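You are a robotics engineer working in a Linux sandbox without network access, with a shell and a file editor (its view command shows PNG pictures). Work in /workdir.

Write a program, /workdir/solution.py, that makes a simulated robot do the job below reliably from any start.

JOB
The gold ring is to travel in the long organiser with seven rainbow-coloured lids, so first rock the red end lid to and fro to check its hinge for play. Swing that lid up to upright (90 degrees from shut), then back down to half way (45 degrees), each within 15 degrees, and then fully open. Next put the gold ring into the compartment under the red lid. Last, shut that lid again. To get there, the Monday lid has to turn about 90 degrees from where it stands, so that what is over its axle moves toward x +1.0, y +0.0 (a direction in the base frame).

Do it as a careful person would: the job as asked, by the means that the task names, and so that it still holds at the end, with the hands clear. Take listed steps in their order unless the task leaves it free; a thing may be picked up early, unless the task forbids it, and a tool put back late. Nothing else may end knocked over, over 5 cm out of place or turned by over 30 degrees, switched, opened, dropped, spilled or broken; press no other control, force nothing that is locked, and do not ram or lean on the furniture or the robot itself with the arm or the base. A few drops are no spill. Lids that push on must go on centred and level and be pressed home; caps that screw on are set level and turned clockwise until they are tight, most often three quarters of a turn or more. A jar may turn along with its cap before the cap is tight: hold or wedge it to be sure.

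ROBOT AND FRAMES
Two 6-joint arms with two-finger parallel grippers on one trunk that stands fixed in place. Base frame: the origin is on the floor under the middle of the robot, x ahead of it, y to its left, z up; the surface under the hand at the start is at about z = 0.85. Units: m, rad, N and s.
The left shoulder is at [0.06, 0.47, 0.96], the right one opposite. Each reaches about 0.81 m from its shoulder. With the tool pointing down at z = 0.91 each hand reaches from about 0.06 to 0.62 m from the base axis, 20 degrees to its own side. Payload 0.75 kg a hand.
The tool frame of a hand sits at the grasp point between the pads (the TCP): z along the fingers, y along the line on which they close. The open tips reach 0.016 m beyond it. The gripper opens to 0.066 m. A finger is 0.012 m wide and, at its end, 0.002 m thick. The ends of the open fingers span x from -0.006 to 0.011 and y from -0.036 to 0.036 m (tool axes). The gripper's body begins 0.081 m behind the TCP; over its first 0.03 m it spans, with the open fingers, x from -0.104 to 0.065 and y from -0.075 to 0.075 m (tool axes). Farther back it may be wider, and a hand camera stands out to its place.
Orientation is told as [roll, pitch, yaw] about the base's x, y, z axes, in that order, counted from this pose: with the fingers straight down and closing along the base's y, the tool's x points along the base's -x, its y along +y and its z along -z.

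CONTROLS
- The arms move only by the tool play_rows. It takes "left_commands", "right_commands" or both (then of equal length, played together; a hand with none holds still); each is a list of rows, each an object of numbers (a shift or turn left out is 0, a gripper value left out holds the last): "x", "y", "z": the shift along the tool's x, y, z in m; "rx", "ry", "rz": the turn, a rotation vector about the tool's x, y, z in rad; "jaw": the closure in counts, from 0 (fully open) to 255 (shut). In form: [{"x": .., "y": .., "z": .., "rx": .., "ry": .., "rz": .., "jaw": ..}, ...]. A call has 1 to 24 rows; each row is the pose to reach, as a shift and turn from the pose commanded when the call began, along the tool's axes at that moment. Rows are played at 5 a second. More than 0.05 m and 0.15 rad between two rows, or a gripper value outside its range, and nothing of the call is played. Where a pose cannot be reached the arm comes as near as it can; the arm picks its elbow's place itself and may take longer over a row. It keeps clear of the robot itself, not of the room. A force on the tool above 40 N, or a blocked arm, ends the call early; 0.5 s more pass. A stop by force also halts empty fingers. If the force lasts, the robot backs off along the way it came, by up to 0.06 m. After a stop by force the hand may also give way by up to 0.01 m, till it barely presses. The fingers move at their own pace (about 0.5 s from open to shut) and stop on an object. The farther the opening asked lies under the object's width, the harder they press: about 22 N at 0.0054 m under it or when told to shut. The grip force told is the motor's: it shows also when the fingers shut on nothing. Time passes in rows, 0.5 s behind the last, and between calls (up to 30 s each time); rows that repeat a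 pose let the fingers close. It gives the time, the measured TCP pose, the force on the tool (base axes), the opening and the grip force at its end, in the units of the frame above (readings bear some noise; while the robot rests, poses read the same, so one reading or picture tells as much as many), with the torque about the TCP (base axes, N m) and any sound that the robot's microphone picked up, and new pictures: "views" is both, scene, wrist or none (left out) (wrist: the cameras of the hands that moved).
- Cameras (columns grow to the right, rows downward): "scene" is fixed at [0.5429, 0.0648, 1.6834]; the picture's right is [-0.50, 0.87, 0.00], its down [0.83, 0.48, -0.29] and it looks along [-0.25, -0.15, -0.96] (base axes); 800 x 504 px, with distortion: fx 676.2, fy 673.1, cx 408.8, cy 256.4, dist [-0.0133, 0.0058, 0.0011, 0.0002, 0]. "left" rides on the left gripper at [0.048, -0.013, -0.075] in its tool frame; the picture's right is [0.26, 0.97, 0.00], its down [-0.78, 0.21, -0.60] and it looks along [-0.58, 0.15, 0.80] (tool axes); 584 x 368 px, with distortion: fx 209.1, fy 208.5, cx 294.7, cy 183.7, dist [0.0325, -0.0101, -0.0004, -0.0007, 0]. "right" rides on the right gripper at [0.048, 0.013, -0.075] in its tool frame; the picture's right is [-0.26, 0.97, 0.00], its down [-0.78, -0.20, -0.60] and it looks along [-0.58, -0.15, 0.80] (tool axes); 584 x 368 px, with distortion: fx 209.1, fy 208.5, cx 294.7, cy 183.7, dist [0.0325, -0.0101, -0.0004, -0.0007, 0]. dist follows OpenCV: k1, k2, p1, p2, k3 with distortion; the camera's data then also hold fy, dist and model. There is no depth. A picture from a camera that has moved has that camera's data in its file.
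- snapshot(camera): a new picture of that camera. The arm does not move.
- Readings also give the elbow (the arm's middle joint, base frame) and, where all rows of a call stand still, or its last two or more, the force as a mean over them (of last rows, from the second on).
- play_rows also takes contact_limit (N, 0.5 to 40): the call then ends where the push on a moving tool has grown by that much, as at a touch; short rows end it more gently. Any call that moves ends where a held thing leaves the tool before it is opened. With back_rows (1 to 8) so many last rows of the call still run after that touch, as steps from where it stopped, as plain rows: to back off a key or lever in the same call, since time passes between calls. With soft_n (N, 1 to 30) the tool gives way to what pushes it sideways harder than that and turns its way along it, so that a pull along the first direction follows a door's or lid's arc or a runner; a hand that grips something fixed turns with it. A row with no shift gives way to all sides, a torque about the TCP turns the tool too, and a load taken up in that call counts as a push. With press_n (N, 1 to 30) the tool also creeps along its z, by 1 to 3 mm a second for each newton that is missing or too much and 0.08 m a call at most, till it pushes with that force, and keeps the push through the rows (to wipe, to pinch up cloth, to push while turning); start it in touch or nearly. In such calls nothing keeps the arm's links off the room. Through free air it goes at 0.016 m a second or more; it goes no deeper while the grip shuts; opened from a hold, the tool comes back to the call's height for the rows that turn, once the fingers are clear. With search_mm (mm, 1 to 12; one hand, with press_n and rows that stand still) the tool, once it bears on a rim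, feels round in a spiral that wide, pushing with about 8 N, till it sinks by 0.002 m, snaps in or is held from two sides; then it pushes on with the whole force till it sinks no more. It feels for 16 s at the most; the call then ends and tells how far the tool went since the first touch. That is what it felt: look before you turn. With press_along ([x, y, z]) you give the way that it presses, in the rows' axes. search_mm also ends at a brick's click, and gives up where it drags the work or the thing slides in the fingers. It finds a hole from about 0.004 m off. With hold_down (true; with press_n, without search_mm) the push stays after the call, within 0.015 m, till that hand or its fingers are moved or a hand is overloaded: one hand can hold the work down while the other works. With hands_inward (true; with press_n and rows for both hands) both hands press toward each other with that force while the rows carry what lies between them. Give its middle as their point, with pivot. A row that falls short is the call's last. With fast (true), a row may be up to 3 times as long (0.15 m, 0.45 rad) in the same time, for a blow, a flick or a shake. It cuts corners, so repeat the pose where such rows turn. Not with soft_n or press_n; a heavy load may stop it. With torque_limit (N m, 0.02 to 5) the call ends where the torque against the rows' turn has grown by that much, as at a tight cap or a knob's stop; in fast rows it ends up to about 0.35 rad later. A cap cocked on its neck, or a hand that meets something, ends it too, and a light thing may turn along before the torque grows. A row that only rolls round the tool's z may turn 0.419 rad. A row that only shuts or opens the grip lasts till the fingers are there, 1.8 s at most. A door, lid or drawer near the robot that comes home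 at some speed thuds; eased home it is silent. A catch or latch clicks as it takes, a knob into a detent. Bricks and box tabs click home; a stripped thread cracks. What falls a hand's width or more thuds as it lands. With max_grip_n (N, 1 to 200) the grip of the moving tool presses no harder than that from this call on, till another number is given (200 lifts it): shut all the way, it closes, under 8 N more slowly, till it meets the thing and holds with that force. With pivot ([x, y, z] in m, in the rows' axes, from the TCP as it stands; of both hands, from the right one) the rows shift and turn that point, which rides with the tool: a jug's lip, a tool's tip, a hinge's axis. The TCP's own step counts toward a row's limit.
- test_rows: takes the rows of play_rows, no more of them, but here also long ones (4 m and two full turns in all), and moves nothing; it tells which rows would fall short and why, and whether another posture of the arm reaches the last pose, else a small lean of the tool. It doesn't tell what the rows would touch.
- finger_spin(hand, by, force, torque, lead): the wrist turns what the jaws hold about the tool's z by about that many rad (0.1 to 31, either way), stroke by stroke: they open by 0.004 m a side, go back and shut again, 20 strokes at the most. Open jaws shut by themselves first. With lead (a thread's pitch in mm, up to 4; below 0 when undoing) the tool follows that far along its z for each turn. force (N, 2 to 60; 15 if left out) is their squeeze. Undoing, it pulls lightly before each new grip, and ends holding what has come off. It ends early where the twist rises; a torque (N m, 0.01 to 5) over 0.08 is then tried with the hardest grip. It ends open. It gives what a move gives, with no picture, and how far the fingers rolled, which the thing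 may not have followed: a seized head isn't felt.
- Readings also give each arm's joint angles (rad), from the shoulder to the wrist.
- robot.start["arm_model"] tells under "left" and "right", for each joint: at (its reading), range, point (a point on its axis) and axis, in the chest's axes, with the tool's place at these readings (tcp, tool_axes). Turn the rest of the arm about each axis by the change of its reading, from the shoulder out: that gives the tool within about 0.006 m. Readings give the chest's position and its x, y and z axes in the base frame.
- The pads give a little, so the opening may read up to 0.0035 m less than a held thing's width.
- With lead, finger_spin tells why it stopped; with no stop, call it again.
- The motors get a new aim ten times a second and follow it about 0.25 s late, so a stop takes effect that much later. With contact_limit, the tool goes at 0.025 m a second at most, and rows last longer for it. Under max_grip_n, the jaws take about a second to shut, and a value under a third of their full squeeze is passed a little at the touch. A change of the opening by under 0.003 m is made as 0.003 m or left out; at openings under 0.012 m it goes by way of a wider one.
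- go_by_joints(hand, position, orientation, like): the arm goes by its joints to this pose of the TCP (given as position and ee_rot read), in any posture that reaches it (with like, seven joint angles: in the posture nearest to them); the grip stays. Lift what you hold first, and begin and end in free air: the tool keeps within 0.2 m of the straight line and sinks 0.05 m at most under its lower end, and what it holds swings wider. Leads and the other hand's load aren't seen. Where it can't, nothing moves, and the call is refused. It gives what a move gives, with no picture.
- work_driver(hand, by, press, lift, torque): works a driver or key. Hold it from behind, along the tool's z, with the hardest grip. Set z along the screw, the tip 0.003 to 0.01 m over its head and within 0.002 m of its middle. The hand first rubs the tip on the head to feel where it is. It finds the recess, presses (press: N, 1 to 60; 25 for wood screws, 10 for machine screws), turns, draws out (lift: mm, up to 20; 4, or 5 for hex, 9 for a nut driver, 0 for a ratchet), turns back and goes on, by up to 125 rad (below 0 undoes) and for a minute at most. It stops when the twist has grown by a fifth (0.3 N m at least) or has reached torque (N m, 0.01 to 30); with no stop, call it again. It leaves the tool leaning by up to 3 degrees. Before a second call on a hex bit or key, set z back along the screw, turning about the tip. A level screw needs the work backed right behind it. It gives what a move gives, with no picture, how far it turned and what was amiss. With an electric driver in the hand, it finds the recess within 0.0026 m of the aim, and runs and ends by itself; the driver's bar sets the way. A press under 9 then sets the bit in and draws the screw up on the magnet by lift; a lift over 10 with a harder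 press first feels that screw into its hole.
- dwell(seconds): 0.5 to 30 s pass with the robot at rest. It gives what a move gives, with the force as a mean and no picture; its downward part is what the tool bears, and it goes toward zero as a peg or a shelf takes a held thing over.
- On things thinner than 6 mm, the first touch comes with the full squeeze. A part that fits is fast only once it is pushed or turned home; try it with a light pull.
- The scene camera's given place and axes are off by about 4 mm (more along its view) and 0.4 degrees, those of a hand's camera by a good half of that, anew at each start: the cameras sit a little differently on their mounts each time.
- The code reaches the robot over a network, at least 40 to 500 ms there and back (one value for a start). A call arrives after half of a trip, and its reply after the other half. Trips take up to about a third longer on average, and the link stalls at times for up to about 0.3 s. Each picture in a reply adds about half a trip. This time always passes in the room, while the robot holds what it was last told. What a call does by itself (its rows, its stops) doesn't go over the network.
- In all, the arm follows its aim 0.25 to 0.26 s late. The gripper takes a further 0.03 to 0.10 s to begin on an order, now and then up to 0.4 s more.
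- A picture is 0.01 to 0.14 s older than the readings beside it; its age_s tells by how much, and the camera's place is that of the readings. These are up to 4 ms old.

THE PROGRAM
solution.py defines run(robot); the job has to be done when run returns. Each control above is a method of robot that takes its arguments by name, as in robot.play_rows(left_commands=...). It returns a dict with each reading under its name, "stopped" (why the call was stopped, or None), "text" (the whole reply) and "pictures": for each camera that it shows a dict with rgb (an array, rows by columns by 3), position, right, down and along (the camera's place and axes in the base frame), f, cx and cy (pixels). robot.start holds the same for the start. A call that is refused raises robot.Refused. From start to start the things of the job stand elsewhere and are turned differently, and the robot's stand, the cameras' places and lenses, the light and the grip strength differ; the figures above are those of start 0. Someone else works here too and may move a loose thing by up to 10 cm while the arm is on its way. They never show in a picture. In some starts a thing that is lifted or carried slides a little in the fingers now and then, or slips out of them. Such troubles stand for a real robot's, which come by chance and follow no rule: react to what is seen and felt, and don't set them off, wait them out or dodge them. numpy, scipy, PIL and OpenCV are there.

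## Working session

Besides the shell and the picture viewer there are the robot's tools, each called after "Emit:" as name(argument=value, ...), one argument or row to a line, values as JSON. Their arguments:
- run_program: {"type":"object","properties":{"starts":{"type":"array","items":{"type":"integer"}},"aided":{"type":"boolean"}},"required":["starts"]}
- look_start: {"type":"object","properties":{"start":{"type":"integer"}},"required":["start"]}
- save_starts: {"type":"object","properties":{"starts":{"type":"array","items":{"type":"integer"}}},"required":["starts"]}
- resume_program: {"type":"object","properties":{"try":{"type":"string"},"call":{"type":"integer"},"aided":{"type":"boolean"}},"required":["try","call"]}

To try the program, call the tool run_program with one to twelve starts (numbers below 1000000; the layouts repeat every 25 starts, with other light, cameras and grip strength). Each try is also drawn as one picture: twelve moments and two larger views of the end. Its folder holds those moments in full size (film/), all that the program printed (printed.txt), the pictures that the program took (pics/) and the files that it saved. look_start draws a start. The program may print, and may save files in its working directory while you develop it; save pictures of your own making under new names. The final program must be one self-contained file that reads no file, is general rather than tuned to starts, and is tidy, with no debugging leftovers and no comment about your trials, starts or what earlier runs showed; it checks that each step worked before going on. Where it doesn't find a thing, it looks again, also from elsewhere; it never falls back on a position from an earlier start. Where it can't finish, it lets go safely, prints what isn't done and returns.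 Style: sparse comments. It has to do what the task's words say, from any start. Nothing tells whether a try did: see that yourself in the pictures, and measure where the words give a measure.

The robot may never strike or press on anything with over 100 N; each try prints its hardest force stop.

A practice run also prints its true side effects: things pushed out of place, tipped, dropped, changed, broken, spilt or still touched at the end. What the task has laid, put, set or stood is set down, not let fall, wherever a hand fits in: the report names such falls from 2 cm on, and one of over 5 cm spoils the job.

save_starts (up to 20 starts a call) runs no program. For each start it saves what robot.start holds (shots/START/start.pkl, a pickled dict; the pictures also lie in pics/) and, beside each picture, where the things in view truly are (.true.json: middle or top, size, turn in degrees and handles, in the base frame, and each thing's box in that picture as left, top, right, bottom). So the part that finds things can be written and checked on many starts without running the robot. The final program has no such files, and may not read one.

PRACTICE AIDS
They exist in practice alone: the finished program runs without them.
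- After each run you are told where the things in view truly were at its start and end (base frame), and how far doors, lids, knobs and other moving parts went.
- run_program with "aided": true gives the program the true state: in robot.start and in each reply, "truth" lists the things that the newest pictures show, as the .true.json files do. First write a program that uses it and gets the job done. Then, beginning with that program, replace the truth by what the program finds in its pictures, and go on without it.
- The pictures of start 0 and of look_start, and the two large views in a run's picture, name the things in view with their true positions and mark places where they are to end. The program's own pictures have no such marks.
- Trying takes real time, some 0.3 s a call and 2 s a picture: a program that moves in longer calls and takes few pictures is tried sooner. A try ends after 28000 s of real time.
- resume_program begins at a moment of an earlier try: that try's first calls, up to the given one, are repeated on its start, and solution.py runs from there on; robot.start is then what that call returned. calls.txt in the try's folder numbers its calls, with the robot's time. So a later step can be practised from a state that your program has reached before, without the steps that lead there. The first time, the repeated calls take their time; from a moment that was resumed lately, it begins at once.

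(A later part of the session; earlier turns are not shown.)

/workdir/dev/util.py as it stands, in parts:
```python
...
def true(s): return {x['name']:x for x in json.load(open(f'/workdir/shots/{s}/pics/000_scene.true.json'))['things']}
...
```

```bash
cd /workdir; ls; ls dev; cat dev/p_head.py; cat dev/p_vision.py
```

```text
dev
pics
runs
shots
solution.py
start0
base.py
e1.py
e2.py
e3.py
e4.py
e5.py
e6.py
e7.py
fing.py
geo.py
mont.py
p_arm.py
p_head.py
p_vision.py
rep.sh
t1.py
t2.py
t3.py
tips.py
util.py
vis.py
x_base.py
"""Rock the red lid of the pill organiser, put the gold ring under it and shut it."""
import itertools

import cv2
import numpy as np
from scipy.optimize import least_squares
from scipy.spatial.transform import Rotation

COUNTER_Z = 0.85
DOWN = np.diag([-1.0, 1.0, -1.0])
X, Y, Z = np.eye(3)
TIP_X, TIP_Z = 0.0037, 0.016
FULL_OPENING = 0.066

# Box frame: origin mid-hinge of the red lid, x away from the lids' tabs, y toward the red end.
BOX_HEIGHT, BOX_DEPTH = 0.024, 0.045
LID_LENGTH, LID_WIDTH, LID_THICK, LID_PITCH = 0.052, 0.0325, 0.003, 0.03467
LID_HUES = np.array([1.0, 24.0, 47.0, 125.0, 174.0, 222.0, 270.0])
LID_HUE_SPAN = np.array([13.0, 11.0, 13.0, 28.0, 20.0, 20.0, 24.0])
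LID_MIN_SAT = np.array([0.42, 0.48, 0.48, 0.25, 0.3, 0.33, 0.25])


def turn(axis, degrees):
    return Rotation.from_rotvec(np.radians(degrees) * np.asarray(axis, float)).as_matrix()


def rotvec(matrix):
    return Rotation.from_matrix(matrix).as_rotvec()


def unit(v):
    return v / np.linalg.norm(v, axis=-1, keepdims=True)


class Pose:
    def __init__(self, p=(0, 0, 0), R=np.eye(3)):
        self.p, self.R = np.array(p, float), np.array(R, float)

    def __mul__(self, other):
        return Pose(self(other.p), self.R @ other.R)

    def __call__(self, points):
        return np.asarray(points, float) @ self.R.T + self.p

    def inv(self):
        return Pose(-self.p @ self.R, self.R.T)

    def moved(self, shift, spin=(0, 0, 0)):
        return Pose(self.p + shift, Rotation.from_rotvec(spin).as_matrix() @ self.R)


class View:
    """A picture with its lens and the place of its camera as read."""

    def __init__(self, picture):
        axes = np.array([picture['right'], picture['down'], picture['along']]).T
        self.pose = Pose(picture['position'], Rotation.from_matrix(axes).as_matrix())
        self.f = picture['f']
        self.K = np.array([[self.f, 0, picture['cx']], [0, picture.get('fy', self.f), picture['cy']], [0, 0, 1]])
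        self.dist = np.array(picture.get('dist', np.zeros(5)), float)
        rgb = picture['rgb'].astype(np.float32)
        top, low = rgb.max(2), rgb.min(2)
        pale = (top > 0.6 * np.percentile(top, 90)) & (top - low < 0.35 * top)
        white = np.median(rgb[pale], 0) if pale.any() else np.full(3, 180.0)
        self.rgb = cv2.GaussianBlur(rgb / white.astype(np.float32), (0, 0), 0.6)
        self.hue, self.sat, self.value = cv2.split(cv2.cvtColor(self.rgb, cv2.COLOR_RGB2HSV))
        self.dark = (self.value < 0.42) & (self.sat * self.value < 0.09)

    def pixels(self, points):
        """Pixels of points given in the camera's frame."""
        points = np.asarray(points, float)
        flat = cv2.projectPoints(points.reshape(-1, 1, 3), np.zeros(3), np.zeros(3), self.K, self.dist)[0]
        return flat.reshape(points.shape[:-1] + (2,))

    def rays(self, pixels):
        flat = cv2.undistortPoints(np.asarray(pixels, float).reshape(-1, 1, 2), self.K, self.dist)[:, 0]
        return unit(np.c_[flat, np.ones(len(flat))])


def sample(image, pixels):
    pixels = np.asarray(pixels, np.float32)
    grid = pixels.reshape(-1, 1, 2) if pixels.ndim == 2 else pixels
    out = cv2.remap(image, grid[..., 0], grid[..., 1], cv2.INTER_LINEAR, borderMode=cv2.BORDER_REPLICATE)
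    return out[:, 0] if pixels.ndim == 2 else out


def outline(view, mask):
    """Sub-pixel outline of a blob, without the parts on the picture's edge, and what lies outside it."""
    contour = max(cv2.findContours(mask.astype(np.uint8), cv2.RETR_EXTERNAL, cv2.CHAIN_APPROX_NONE)[0], key=len)
    points = contour[:, 0].astype(float)
    tangent = np.roll(points, -2, 0) - np.roll(points, 2, 0)
    normal = np.c_[-tangent[:, 1], tangent[:, 0]] / np.maximum(np.linalg.norm(tangent, axis=1), 1e-6)[:, None]
    steps = np.arange(-2.0, 3.01, 0.5)
    profile = sample(view.rgb, points[:, None] + steps[None, :, None] * normal[:, None])
    inner, outer = profile[:, 0], profile[:, -1]
    share = np.einsum('nsc,nc->ns', profile - outer[:, None], inner - outer)
    share /= np.maximum(((inner - outer) ** 2).sum(1), 1e-6)[:, None]
    points = points + normal * (steps[0] - 0.25 + 0.5 * share.clip(0, 1).sum(1))[:, None]
    size = np.array(mask.shape[::-1])
    keep = ((points > 3) & (points < size - 4)).all(1)
    return points[keep], outer[keep]


def lid_blobs(view):
    """Patches that have the colour of a lid: (lid number, mask)."""
    blobs = []
    for k, hue in enumerate(LID_HUES):
        off = np.abs((view.hue - hue + 180) % 360 - 180)
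        mask = (off < LID_HUE_SPAN[k]) & (view.sat > LID_MIN_SAT[k]) & (view.sat * view.value > 0.11)
        mask = cv2.morphologyEx(mask.astype(np.uint8), cv2.MORPH_OPEN, np.ones((3, 3), np.uint8))
        count, labels, stats, _ = cv2.connectedComponentsWithStats(mask)
        blobs += [(k, labels == i) for i in range(1, count) if stats[i, cv2.CC_STAT_AREA] >= 25]
    return blobs


LID_CORNERS = np.array(list(itertools.product((-LID_LENGTH, 0), (-LID_WIDTH / 2, LID_WIDTH / 2), (0, LID_THICK))))
BLOCK_EDGES = np.array([(i, j) for i in range(8) for j in range(i) if bin(i ^ j).count('1') == 1])


def outside_blocks(eye, rays, blocks):
    """How far (rad) each ray from eye passes outside the silhouette of each eight-cornered block."""
    corners = blocks - eye
    normals = unit(np.cross(corners[:, BLOCK_EDGES[:, 0]], corners[:, BLOCK_EDGES[:, 1]]))
    sides = np.einsum('kec,kvc->kev', normals, corners)
    on_rim = (sides.max(2) < 1e-9) | (sides.min(2) > -1e-9)
    normals = normals * -np.sign(sides.sum(2))[..., None]
    return np.where(on_rim, (rays @ normals.reshape(-1, 3).T).reshape(-1, len(blocks), 12), -1).max(2)


def lid_gaps(eye, rays, lids, angle):
    """How far (rad) each ray passes outside the visible part of its lid; all in the box frame."""
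    blocks = LID_CORNERS[None] - np.arange(7)[:, None, None] * LID_PITCH * Y
    # The shut lids' side faces lie in shadow, so they are tucked out of sight.
    blocks[:, ::2, 1] -= 0.6 * LID_CORNERS[::2, 1]
    blocks[0] = LID_CORNERS @ turn(Y, angle).T
    outside = outside_blocks(eye, rays, blocks)
    nearness = np.abs(eye[1] + np.arange(7) * LID_PITCH)
    hidden = np.where(nearness[None] < nearness[lids][:, None], -outside, -1).max(1)
    return np.maximum(outside[np.arange(len(lids)), lids], hidden)


def finger_block(opening, side):
    """The last 25 mm of a finger in the tool frame."""
    tip = itertools.product((-0.0012, 0.0085), (0.0, 0.0017), [TIP_Z])
    back = itertools.product((-0.0091, 0.0138), (0.0018, 0.0117), [TIP_Z - 0.025])
    corners = np.array([c for pair in zip(back, tip) for c in pair])
    return (corners + opening / 2 * Y) * [1, side, 1]


def find_mount(view, mount, opening):
    """The hand camera's true place on the tool, from the fingertips in its picture, or None."""
    dark = cv2.morphologyEx(view.dark.astype(np.uint8), cv2.MORPH_OPEN, np.ones((3, 3), np.uint8))
    labels = cv2.connectedComponents(dark)[1]
    fingers = []
    for side in (-1, 1):
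        tip, body = view.pixels(mount.inv()([[TIP_X, side * (opening / 2 + 0.001), TIP_Z],
                                             [0.005, side * (opening / 2 + 0.005), 0]]))
        label = labels[int(body[1]), int(body[0])]
        if label == 0:
            return None
        points, beyond = outline(view, labels == label)
        points = points[(np.linalg.norm(points - tip, axis=1) < 28) & (beyond.min(1) > 0.5)]
        if len(points) < 50:
            return None
        fingers.append((view.rays(points) @ mount.R.T, finger_block(opening, side)[None]))

    def gaps(shift):
        return np.concatenate([view.f * outside_blocks(mount.p + shift, rays, block)[:, 0] for rays, block in fingers])

    fit = least_squares(gaps, np.zeros(3), loss='soft_l1', f_scale=0.5, x_scale=0.001)
    return mount.moved(fit.x) if np.percentile(np.abs(fit.fun), 80) < 0.6 else None


def blob_rays(view, mask, count=40):
    pick = np.linspace(0, len(rows) - 1, count).astype(int)
    return view.rays(np.c_[columns[pick], rows[pick]])


def edge_rays(view, blobs):
    """Rays along the lids' own edges, leaving out where the robot hides them."""
    rays, lids = [np.zeros((0, 3))], [np.zeros(0, int)]
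    near_robot = cv2.dilate(cv2.morphologyEx(view.dark.astype(np.uint8), cv2.MORPH_OPEN, np.ones((4, 4), np.uint8)),
                            np.ones((7, 7), np.uint8))
    for k, mask in blobs:
        hull = cv2.convexHull(cv2.findNonZero(mask.astype(np.uint8)))
        points, _ = outline(view, cv2.fillConvexPoly(np.zeros(mask.shape, np.uint8), hull, 1))
        points = points[near_robot[points[:, 1].astype(int), points[:, 0].astype(int)] == 0]
        points = points[::max(1, len(points) // 90)]
        if len(points):
            rays.append(view.rays(points))
            lids.append(np.full(len(points), k))
    return np.vstack(rays), np.concatenate(lids)


def blobs_on_lids(view, blobs, eye, angle, slack):
    kept = []
    for k, mask in blobs:
        rays = blob_rays(view, mask) @ eye.R.T
        if np.mean(lid_gaps(eye.p, rays, np.full(len(rays), k), angle) < slack) > 0.7:
            kept.append((k, mask))
    return kept


def find_box(view):
    """The box's pose from the fixed camera, or None."""
    blobs = lid_blobs(view)
    top = COUNTER_Z + BOX_HEIGHT + LID_THICK
    spots = []
    for k, mask in blobs:
        rays = blob_rays(view, mask, 200) @ view.pose.R.T
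        reach = (top - view.pose.p[2]) / rays[:, 2]
        share = mask.sum() * (reach.mean() / view.f) ** 2 / (LID_LENGTH * LID_WIDTH)
        if 0.4 < share < 1.4:
            spots.append((k, (view.pose.p + rays * reach[:, None]).mean(0)))
    best, most = None, 2
    for (i, a), (j, b) in itertools.combinations(spots, 2):
        if i == j or abs(np.linalg.norm(a - b) - (j - i) * LID_PITCH) > 0.006:
            continue
        along = unit(a - b)
        first = a + i * LID_PITCH * along
        support = len({k for k, c in spots if np.linalg.norm(first - k * LID_PITCH * along - c) < 0.007})
        if support + 0.01 * (j - i) > most and support >= 3:
            back = np.cross(along, Z)
            most = support + 0.01 * (j - i)
            best = Pose(first + LID_LENGTH / 2 * back - LID_THICK * Z, np.array([back, along, Z]).T)
    if best is None:
        return None
    blobs = blobs_on_lids(view, [b for b in blobs if b[0] > 0], best.inv() * view.pose, 0, 0.01)
    rays, lids = edge_rays(view, blobs)
    if len(rays) < 40:
        return None

    def gaps(v):
        eye = best.moved([v[0], v[1], 0], v[2] * Z).inv() * view.pose
        return view.f * lid_gaps(eye.p, rays @ eye.R.T, lids, 0)

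    v = least_squares(gaps, np.zeros(3), loss='soft_l1', f_scale=0.7, x_scale=[0.001, 0.001, 0.01]).x
    return best.moved([v[0], v[1], 0], v[2] * Z)


def lid_angle(view, blobs, eye):
    """The red lid's opening in degrees that fits the red in the picture best, and how well (0 to 1)."""
    red = np.zeros(view.dark.shape, bool)
    for k, mask in blobs:
        if k == 0:
            red |= mask
    rows, columns = np.mgrid[0:red.shape[0]:2, 0:red.shape[1]:2].reshape(2, -1)
    rays = view.rays(np.c_[columns, rows]) @ eye.R.T
    centre = np.array([0, 0, 0.0]) - eye.p
    near = np.linalg.norm(np.cross(rays, centre), axis=1) < LID_LENGTH + 0.008
    near &= (rays @ centre > 0) & ~view.dark[rows, columns]
    rays, is_red = rays[near], red[rows, columns][near]
    if is_red.sum() < 4:
        return None, 0.0
    angles = np.arange(-2, 126, 2.0)
    scores = []
    for angle in angles:
        frame = turn(Y, angle)
        start, way = eye.p @ frame, rays @ frame
        with np.errstate(divide='ignore', invalid='ignore'):
            a, b = (LID_CORNERS[0] - start) / way, (LID_CORNERS[-1] - start) / way
        hit = np.minimum(a, b).max(1) < np.maximum(a, b).min(1)
        scores.append((hit & is_red).sum() / (hit | is_red).sum())
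    return angles[np.argmax(scores)], max(scores)


def locate_camera(view, guess, search):
    """A hand camera's pose in the box frame and the red lid's angle, from a guess that is within search degrees."""
    everything = lid_blobs(view)
    shut = [b for b in everything if b[0] > 0]
    blobs = blobs_on_lids(view, shut, guess, 0, np.radians(search + 3))
    if len({k for k, _ in blobs}) < 3:
        return None
    rays = np.vstack([blob_rays(view, mask, 20) for _, mask in blobs])
    lids = np.repeat([k for k, _ in blobs], 20)
    weights = np.repeat([min(mask.sum(), 300) for _, mask in blobs], 20)

    def overlap(eye):
        return weights @ np.exp(-(lid_gaps(eye.p, rays @ eye.R.T, lids, 0).clip(0) / 0.03) ** 2)

    pans = np.radians(np.arange(-search, search + 0.1, 2.0))
    eye = max((guess.moved(0, guess.R @ [a, b, 0]) for a in pans for b in pans), key=overlap)
    angle, v = None, np.zeros(7)
    v[3:6] = rotvec(eye.R @ guess.R.T)
    prior = np.array([0.015] * 3 + [0.08] * 3 + [1.0])
    for slack, scale in ((0.06, 3.0), (0.015, 1.0), (0.015, 0.5)):
        blobs = blobs_on_lids(view, shut, eye, 0, slack)
        if scale < 3:
            if angle is None:
                angle, match = lid_angle(view, everything, eye)
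                angle = angle if match > 0.3 else None
            if angle is not None:
                blobs += blobs_on_lids(view, [b for b in everything if b[0] == 0], eye, angle + np.degrees(v[6]), 0.04)
        rays, lids = edge_rays(view, blobs)
        if len(rays) < 50 or len(set(lids)) < 3:
            return None

        def gaps(v):
            eye = guess.moved(v[:3], v[3:6])
            return np.r_[view.f * lid_gaps(eye.p, rays @ eye.R.T, lids, (angle or 0) + np.degrees(v[6])), v / prior]

        fit = least_squares(gaps, v, loss='cauchy' if scale < 3 else 'soft_l1', f_scale=scale,
                            x_scale=prior / 10, max_nfev=25)
        v = fit.x
        eye = guess.moved(v[:3], v[3:6])
    good = np.mean(np.abs(fit.fun[:-7]) < 1.0)
    if good < 0.55:
        return None
    seen = angle is not None and (lids == 0).sum() > 15
    return eye, angle + np.degrees(v[6]) if seen else None, good, (rays, lids, fit)
```

```bash
cd /workdir; cat dev/p_arm.py; cat dev/x_base.py; cat dev/e6.py; cat dev/e7.py; cat dev/vis.py dev/util.py dev/mont.py dev/rep.sh; ls runs
```

```text
class Chain:
    """An arm's kinematics."""

    def __init__(self, model, chest):
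        used = [i for i, axis in enumerate(model['axis']) if np.linalg.norm(axis) > 0.5]
        self.used = used
        self.rest = np.array(model['at'])[used]
        self.limits = np.array(model['range'])[used]
        self.points = chest(np.array(model['point'])[used])
        self.axes = unit(np.array(model['axis'])[used] @ chest.R.T)
        self.tool = chest * Pose(model['tcp'], Rotation.from_matrix(np.array(model['tool_axes']).T).as_matrix())

    def forward(self, q):
        turns = Rotation.from_rotvec(self.axes * (q - self.rest)[:, None]).as_matrix()
        p, R, points, axes = np.zeros(3), np.eye(3), [], []
        for point, axis, step in zip(self.points, self.axes, turns):
            points.append(p + R @ point)
            axes.append(R @ axis)
            p, R = p + R @ (point - step @ point), R @ step
        tool = Pose(p, R) * self.tool
        return tool, np.hstack([np.cross(axes, tool.p - np.array(points)), axes]).T

    def solve(self, pose, q):
        """Joint angles for the pose, found from q on, or None."""
        for _ in range(30):
            tool, J = self.forward(q)
            error = np.r_[pose.p - tool.p, rotvec(pose.R @ tool.R.T)]
            if np.abs(error).max() < 2e-5:
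                return q
            step = J.T @ np.linalg.solve(J @ J.T + 1e-5 * np.eye(6), error)
            q = np.clip(q + step * min(1, 0.4 / np.abs(step).max()), *self.limits.T)
        return None


import pickle
np.set_printoptions(precision=4, suppress=True, linewidth=170)
def truth(r,name):
    for x in r.get('truth') or []:
        if x['name']==name: return x
LOG=[]
class Hand:
    def __init__(s,robot,name):
        s.robot,s.name=robot,name; s.reply=robot.start
        st=robot.start
        s.chain=Chain(st['arm_model'][name],Pose(st['chest position'],np.array(st['chest axes']).T))
        s.cmd=s.read; s.fix=Pose(); s.mount=None; s.jaw=None
    @property
    def read(s): return Pose(s.reply[s.name+'_position'],Rotation.from_euler('xyz',s.reply[s.name+'_ee_rot']).as_matrix()@DOWN)
    @property
    def q(s): return np.array(s.reply[s.name+'_joint angles'])[s.chain.used]
    @property
    def pose(s): return s.read*s.fix
    def play(s,poses,jaw=None,**kw):
        rows=[]
        for P in poses:
            d=s.cmd.inv()*P
            row=dict(zip(('x','y','z','rx','ry','rz'),map(float,np.r_[d.p,rotvec(d.R)])))
            if jaw is not None: row['jaw']=jaw
            rows.append(row)
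        q0=s.q
        s.reply=s.robot.play_rows(**{s.name+'_commands':rows},**kw)
        s.cmd=poses[-1]
        if s.reply['stopped']: print('STOP',s.reply['stopped']); s.cmd=s.read
        qc=s.chain.solve(s.cmd,s.q)
        LOG.append(dict(h=s.name,t=s.reply['time_s'],q0=q0,q=s.q,qc=qc,F=s.reply[s.name+'_force']))
        extra=[l for l in s.reply['text'].split('\n') if not l.startswith(('left','right','time','chest'))]
        if extra: print(extra)
    def line(s,P,step=0.03,turn=0.12):
        d=P.p-s.cmd.p; w=rotvec(P.R@s.cmd.R.T); n=max(1,int(np.ceil(max(np.linalg.norm(d)/step,np.linalg.norm(w)/turn))))
        return [s.cmd.moved(d*i/n,w*i/n) for i in range(1,n+1)]
    def go(s,P,step=0.03,jaw=None,iters=0,**kw):
        aim=P*s.fix.inv()
        L=s.line(aim,step)
        for i in range(0,len(L),24): s.play(L[i:i+24],jaw,**kw)
        for i in range(iters):
            e=aim.p-s.read.p
            if np.linalg.norm(e)<0.0008: break
            s.play([s.cmd.moved(e)]*2,**kw)
    def view(s):
        r=s.robot.snapshot(camera=s.name); s.snap=r
        return View(r['pictures'][s.name])
    def calibrate(s):
        v=s.view(); m=s.read.inv()*v.pose
        s.mount=find_mount(v,m,s.reply[s.name+'_grip_width'])
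        print('mount',None if s.mount is None else (s.mount.p-m.p)*1e3)
        if s.mount is None: s.mount=m
    def look(s,box,search=4,update=True):
        v=s.view(); r=locate_camera(v,box.inv()*s.pose*s.mount,search)
        t=truth(s.snap,'Monday lid'); o=truth(s.snap,'weekly pill organiser')
        tr=(t and t['now'],t and t['pivot'],o and (o['yaw'],o['tilt']))
        if r is None: print('  look failed',tr); return None
        eye,ang,good,_=r
        P=box*eye*s.mount.inv()
        print('  look: tcp in box',box.inv()(P.p)*1e3,'true-read',np.round((P.p-s.read.p)*1e3,1),np.round(np.degrees(rotvec(P.R@s.read.R.T)),1),'ang',ang and round(ang,1),'good',round(good,2),'truth',tr,'F',s.reply[s.name+'_force'])
        if update: s.fix=s.read.inv()*P
        return ang
def hook_R(pitch,side):
    z=np.array([np.sin(np.radians(pitch)),0,-np.cos(np.radians(pitch))]); x=side*Y
    return np.array([x,np.cross(z,x),z]).T
CAGE=False
def run(robot):
    L=Hand(robot,'left'); Rr=Hand(robot,'right')
    t=truth(robot.start,'Monday lid'); box=Pose(t['pivot'])
    L.calibrate(); Rr.calibrate()
    RH=turn(X,35)@DOWN
    L.go(Pose([0.28,0.2,1.06],DOWN))
    def hold(p): return box*Pose(np.array(p)-RH@[TIP_X,0,TIP_Z],RH)
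    Rr.go(hold([-0.04,-0.069,0.05])); Rr.look(box,8)
    Rr.go(hold([-0.04,-0.069,0.008]),iters=2,jaw=255)
    Rr.play([Rr.cmd]*8,press_n=25,hold_down=True,press_along=list(Rr.cmd.R.T@-Z))
    side=1; R=turn(Z,-15)@hook_R(63,side); C=np.array([0.0085,-0.033,TIP_Z])
    def at(p): return box*Pose(np.array(p)-R@C,R)
    L.go(at([-0.08,0,0.05])); L.look(box,8)
    L.go(at([-0.06,0,0.0]),iters=2); L.look(box)
    L.go(at([-0.046,0,-0.008]),iters=3); L.look(box)
    out=[]
    for i in range(24):
        z0=L.read.p[2]; L.play([L.cmd.moved([0.0003,0,0.004])]); dz=L.read.p[2]-z0
        out.append((round(dz*1e3,1),L.reply['left_force'][2]))
        if dz>0.008: break
    print(out); L.look(box)
    pickle.dump(LOG,open('log.pkl','wb'))
def run(robot):
    L=Hand(robot,'left')
    R=turn(Z,-15)@hook_R(63,1)
    P=Pose([0.46,-0.04,0.97],R)
    L.go(P.moved([0,0,0.04]))
    def watch(name,n=5):
        qc=L.chain.solve(L.cmd,L.q); t0=L.reply['time_s']
        print(name)
        for i in range(n):
            print('  t %.1f'%(L.reply['time_s']-t0),'read-cmd',np.round((L.read.p-L.cmd.p)*1e3,1),'cmd-q',np.round((qc-L.q)*1e3).astype(int),L.reply['left_force'][2])
            if i<n-1: L.reply=robot.dwell(seconds=[0.5,1,3,8][i])
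    L.go(P); watch('down fast')
    L.go(P.moved([0,0,0.04])); watch('up fast')
    L.go(P,step=0.003); watch('down slow')
    L.go(P.moved([0,0,0.04]),step=0.003); watch('up slow',3)
    L.go(P.moved([0.03,0,0.04])); watch('+x',4)
    L.go(P.moved([0.0,0,0.04])); watch('-x',4)
from util import *
exec(open('/workdir/dev/p_head.py').read()+open('/workdir/dev/p_vision.py').read())
def draw(pic,eye,angle,extra=None,scale=3,crop=True):
    v=View(pic); im=cv2.resize(pic['rgb'],None,fx=scale,fy=scale,interpolation=cv2.INTER_CUBIC); allp=[]
    for k in range(7):
        c=LID_CORNERS@turn(Y,(angle or 0) if k==0 else 0).T-k*LID_PITCH*Y
        q=eye.inv()(c)
        if q[:,2].min()<0.01: continue
        uv=(v.pixels(q)+0.5)*scale; 
        if k<4: allp.append(uv)
        hull=cv2.convexHull(uv.astype(np.float32))
        cv2.polylines(im,[(hull*16).astype(np.int32)],True,(0,255,255),1,cv2.LINE_AA,4)
    if extra is not None:
        for q in (v.pixels(extra)+0.5)*scale: cv2.circle(im,tuple(q.astype(int)),1,(255,255,255),-1)
    if crop:
        c=np.vstack(allp).mean(0).astype(int); x=int(np.clip(c[0]-390,0,im.shape[1]-780)); y=int(np.clip(c[1]-240,0,im.shape[0]-480)); im=im[y:y+480,x:x+780]
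    return im
def grid(ims,cols=2):
    h=max(i.shape[0] for i in ims);w=max(i.shape[1] for i in ims)
    W=np.zeros((h*((len(ims)+cols-1)//cols),w*cols,3),np.uint8)
    for k,i in enumerate(ims): W[(k//cols)*h:(k//cols)*h+i.shape[0],(k%cols)*w:(k%cols)*w+i.shape[1]]=i
    Image.fromarray(W).save('/workdir/pics/v.png')
import json,pickle,numpy as np,cv2
from PIL import Image
np.set_printoptions(precision=4, suppress=True, linewidth=160)
def loadpic(base):
    p=json.load(open(base+'.json'))
    for k in ('position','right','down','along','dist'): p[k]=np.array(p[k],float)
    p['rgb']=np.array(Image.open(base+'.png').convert('RGB'))
    return p
def true(s): return {x['name']:x for x in json.load(open(f'/workdir/shots/{s}/pics/000_scene.true.json'))['things']}
def proj(p,X):
    R=np.array([p['right'],p['down'],p['along']]); q=(np.asarray(X)-p['position'])@R.T
    x=q[...,0]/q[...,2];y=q[...,1]/q[...,2];k1,k2,p1,p2,k3=p['dist'];r=x*x+y*y;f=1+r*(k1+r*(k2+r*k3))
    return np.stack([p['f']*(x*f+2*p1*x*y+p2*(r+2*x*x))+p['cx'],p['fy']*(y*f+p1*(r+2*y*y)+2*p2*x*y)+p['cy']],-1)
import sys
from PIL import Image
def mont(files,out,cols=2,scale=1.0,crop=None):
    ims=[Image.open(f).convert('RGB') for f in files]
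    if crop: ims=[i.crop(crop) for i in ims]
    ims=[i.resize((int(i.width*scale),int(i.height*scale)),Image.LANCZOS) for i in ims]
    w=max(i.width for i in ims);h=max(i.height for i in ims)
    W=Image.new('RGB',(w*cols,h*((len(ims)+cols-1)//cols)))
    for k,i in enumerate(ims): W.paste(i,((k%cols)*w,(k//cols)*h))
    W.save(out)
if __name__=='__main__':
    a=sys.argv[1:]; crop=None
    if a[0].startswith('c='): crop=tuple(map(int,a.pop(0)[2:].split(',')))
    mont(a[2:],'/workdir/pics/v.png',int(a[0]),float(a[1]),crop)
#!/bin/bash
# prints the logs of the last N runs
cd /workdir/runs; for d in $(ls -d * | sort -n | tail -$1); do echo "== $d"; cut -c1-${2:-250} $d/printed.txt | tail -${3:-100}; done
002_start1
004_start0
005_start0
006_start0
007_start0
008_start0
009_start1
009_start17
009_start21
009_start24
010_start0
```

View /workdir/start0/pics/000_scene.png

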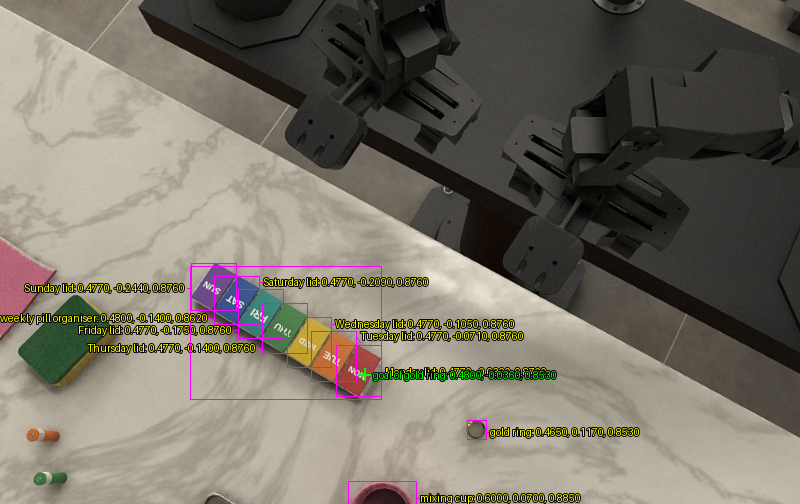

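```bash
cd /workdir; ls runs/009_start21 runs/009_start21/pics runs/009_start21/film; cat runs/009_start21/printed.txt | cut -c1-260; python3 - <<'E'
import json
d=json.load(open('/workdir/shots/0/pics/000_scene.true.json'))
for x in d['things']: print(x)
E
```

```text
runs/009_start21:
calls.txt
film
film.png
log.pkl
pics
printed.txt
solution.py

runs/009_start21/film:
00_0s.png
01_6s.png
02_6s.png
03_15s.png
04_15s.png
05_20s.png
06_20s.png
07_26s.png
08_26s.png
09_32s.png
10_32s.png
11_35s.png

runs/009_start21/pics:
000_left.json
000_left.png
000_right.json
000_right.png
000_scene.json
000_scene.png
001_left.json
001_left.png
002_right.json
002_right.png
005_right.json
005_right.png
013_left.json
013_left.png
017_left.json
017_left.png
023_left.json
023_left.png
041_left.json
041_left.png
mount [-3.6011  2.185   3.5198]
mount None
  look: tcp in box [-31.8397 -74.8428  71.2828] true-read [1.7 3.1 4.6] [ 1.7 -1.4 -2. ] ang -0.8 good 0.85 truth (-0.0, [0.453, -0.086, 0.874], (-90.0, 0)) F [0.2, 0.4, 6.2]
  look: tcp in box [-86.661   -6.147   92.0521] true-read [-1.8 -0.6  2.2] [ 1.4 -0.5  1.9] ang 1.0 good 0.72 truth (-0.0, [0.461, -0.08, 0.874], (-91.0, 0)) F [-5.9, 19.9, 1.1]
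  look: tcp in box [-61.3969  -7.1234  34.541 ] true-read [-2.5 -0.2  2.5] [ 1.1 -0.6  2.2] ang 0.4 good 0.57 truth (-0.0, [0.462, -0.079, 0.874], (-91.0, 0)) F [1.7, -5.1, 4.0]
  look failed (-0.0, [0.463, -0.079, 0.874], (-91.0, 0))
[(np.float64(-0.3), 0.0), (np.float64(-0.9), -2.7), (np.float64(-1.0), -4.1), (np.float64(-0.9), -6.4), (np.float64(-0.2), -8.5), (np.float64(1.3), -8.9), (np.float64(4.4), -9.2), (np.float64(4.7), -9.7), (np.float64(2.0), -9.0), (np.float64(2.0), -9.4), (np.f
  look: tcp in box [-44.1116  -1.2344  56.3739] true-read [-5.9  0.9  1.7] [ 0.7 -0.8  2.5] ang 38.3 good 0.69 truth (38.0, [0.465, -0.078, 0.874], (-91.0, 0)) F [0.6, -1.0, -7.6]
{'name': 'Monday lid', 'centre': [0.477, -0.036, 0.876], 'handles': [[0.453, -0.036, 0.876]], 'moves': 'turns', 'axis': [0.0, 1.0, 0.0], 'pivot': [0.503, -0.036, 0.874], 'now': -0.0, 'shut_open': [0.0, 120.0], 'box': [336, 345, 381, 396]}
{'name': 'gold ring', 'centre': [0.465, 0.117, 0.853], 'size': [0.022, 0.021, 0.006], 'yaw': 36.0, 'tilt': 0, 'foot_top_z': [0.85, 0.856], 'box': [467, 420, 486, 439]}
{'name': 'Monday compartment', 'top': [0.48, -0.036, 0.853], 'size': [0.028, 0.036], 'yaw': -90.0}
{'name': 'Wednesday lid', 'centre': [0.477, -0.105, 0.876], 'handles': [[0.453, -0.105, 0.876]], 'moves': 'turns', 'axis': [0.0, 1.0, 0.0], 'pivot': [0.503, -0.105, 0.874], 'now': -0.0, 'shut_open': [0.0, 120.0], 'box': [287, 317, 331, 367]}
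{'name': 'Tuesday lid', 'centre': [0.477, -0.071, 0.876], 'handles': [[0.453, -0.071, 0.876]], 'moves': 'turns', 'axis': [0.0, 1.0, 0.0], 'pivot': [0.503, -0.071, 0.874], 'now': -0.0, 'shut_open': [0.0, 120.0], 'box': [311, 331, 356, 381]}
{'name': 'Thursday lid', 'centre': [0.477, -0.14, 0.876], 'handles': [[0.453, -0.14, 0.876]], 'moves': 'turns', 'axis': [0.0, 1.0, 0.0], 'pivot': [0.503, -0.14, 0.874], 'now': -0.0, 'shut_open': [0.0, 120.0], 'box': [262, 303, 307, 353]}
{'name': 'Friday lid', 'centre': [0.477, -0.175, 0.876], 'handles': [[0.453, -0.175, 0.876]], 'moves': 'turns', 'axis': [0.0, 1.0, 0.0], 'pivot': [0.503, -0.175, 0.874], 'now': -0.0, 'shut_open': [0.0, 120.0], 'box': [238, 289, 283, 338]}
{'name': 'weekly pill organiser', 'centre': [0.48, -0.14, 0.862], 'size': [0.245, 0.045, 0.024], 'yaw': -90.0, 'tilt': 0, 'foot_top_z': [0.85, 0.874], 'box': [190, 266, 381, 399]}
{'name': 'Saturday lid', 'centre': [0.477, -0.209, 0.876], 'handles': [[0.453, -0.209, 0.876]], 'moves': 'turns', 'axis': [0.0, 1.0, 0.0], 'pivot': [0.503, -0.209, 0.874], 'now': -0.0, 'shut_open': [0.0, 120.0], 'box': [214, 276, 259, 324]}
{'name': 'Sunday lid', 'centre': [0.477, -0.244, 0.876], 'handles': [[0.453, -0.244, 0.876]], 'moves': 'turns', 'axis': [0.0, 1.0, 0.0], 'pivot': [0.503, -0.244, 0.874], 'now': -0.0, 'shut_open': [0.0, 120.0], 'box': [191, 263, 236, 310]}
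{'name': 'travel bottle cap', 'centre': [0.61, 0.18, 0.968], 'size': [0.038, 0.038, 0.016], 'yaw': -80.0, 'tilt': 0, 'foot_top_z': [0.96, 0.976]}
{'name': 'mixing cup', 'centre': [0.6, 0.07, 0.885], 'size': [0.072, 0.068, 0.07], 'yaw': -90.0, 'tilt': 0, 'foot_top_z': [0.85, 0.92], 'box': [348, 481, 416, 516]}
{'name': 'travel bottle', 'centre': [0.61, 0.18, 0.911], 'size': [0.052, 0.052, 0.123], 'yaw': -80.0, 'tilt': 0, 'foot_top_z': [0.85, 0.973]}
{'name': 'hand wash bottle pump', 'centre': [0.715, 0.08, 1.009], 'handles': [[0.72, 0.08, 1.015]], 'moves': 'slides', 'axis': [0.0, 0.0, -1.0], 'now': -0.0, 'shut_open': [0.0, 0.012]}
```

View /workdir/runs/009_start21/film.png

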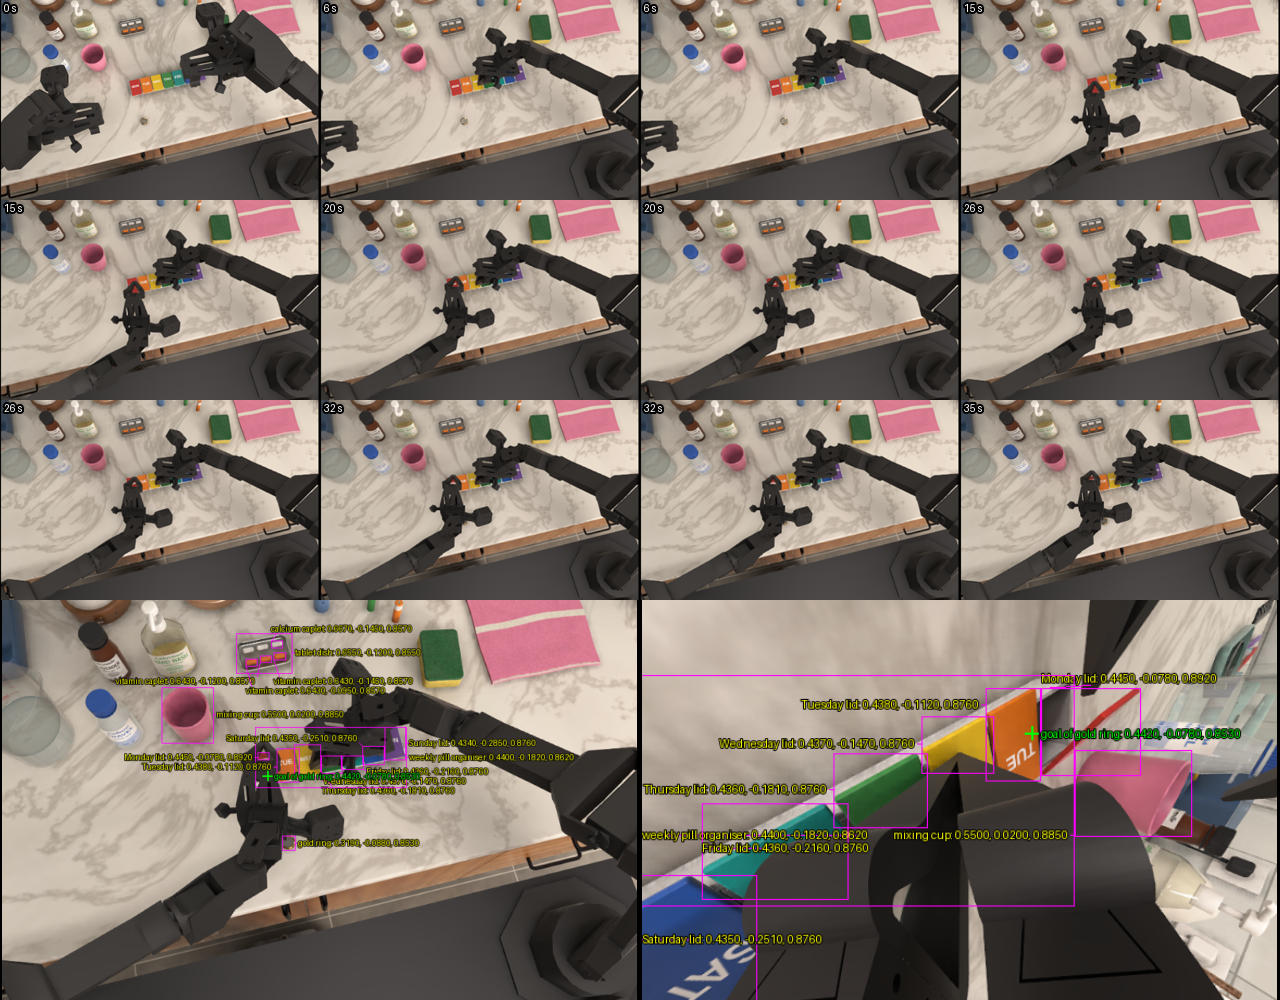

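```bash
cd /workdir; python3 dev/mont.py 2 1.2 runs/009_start21/pics/{005_right,013_left,023_left,041_left}.png
```

```text
(no output)
```

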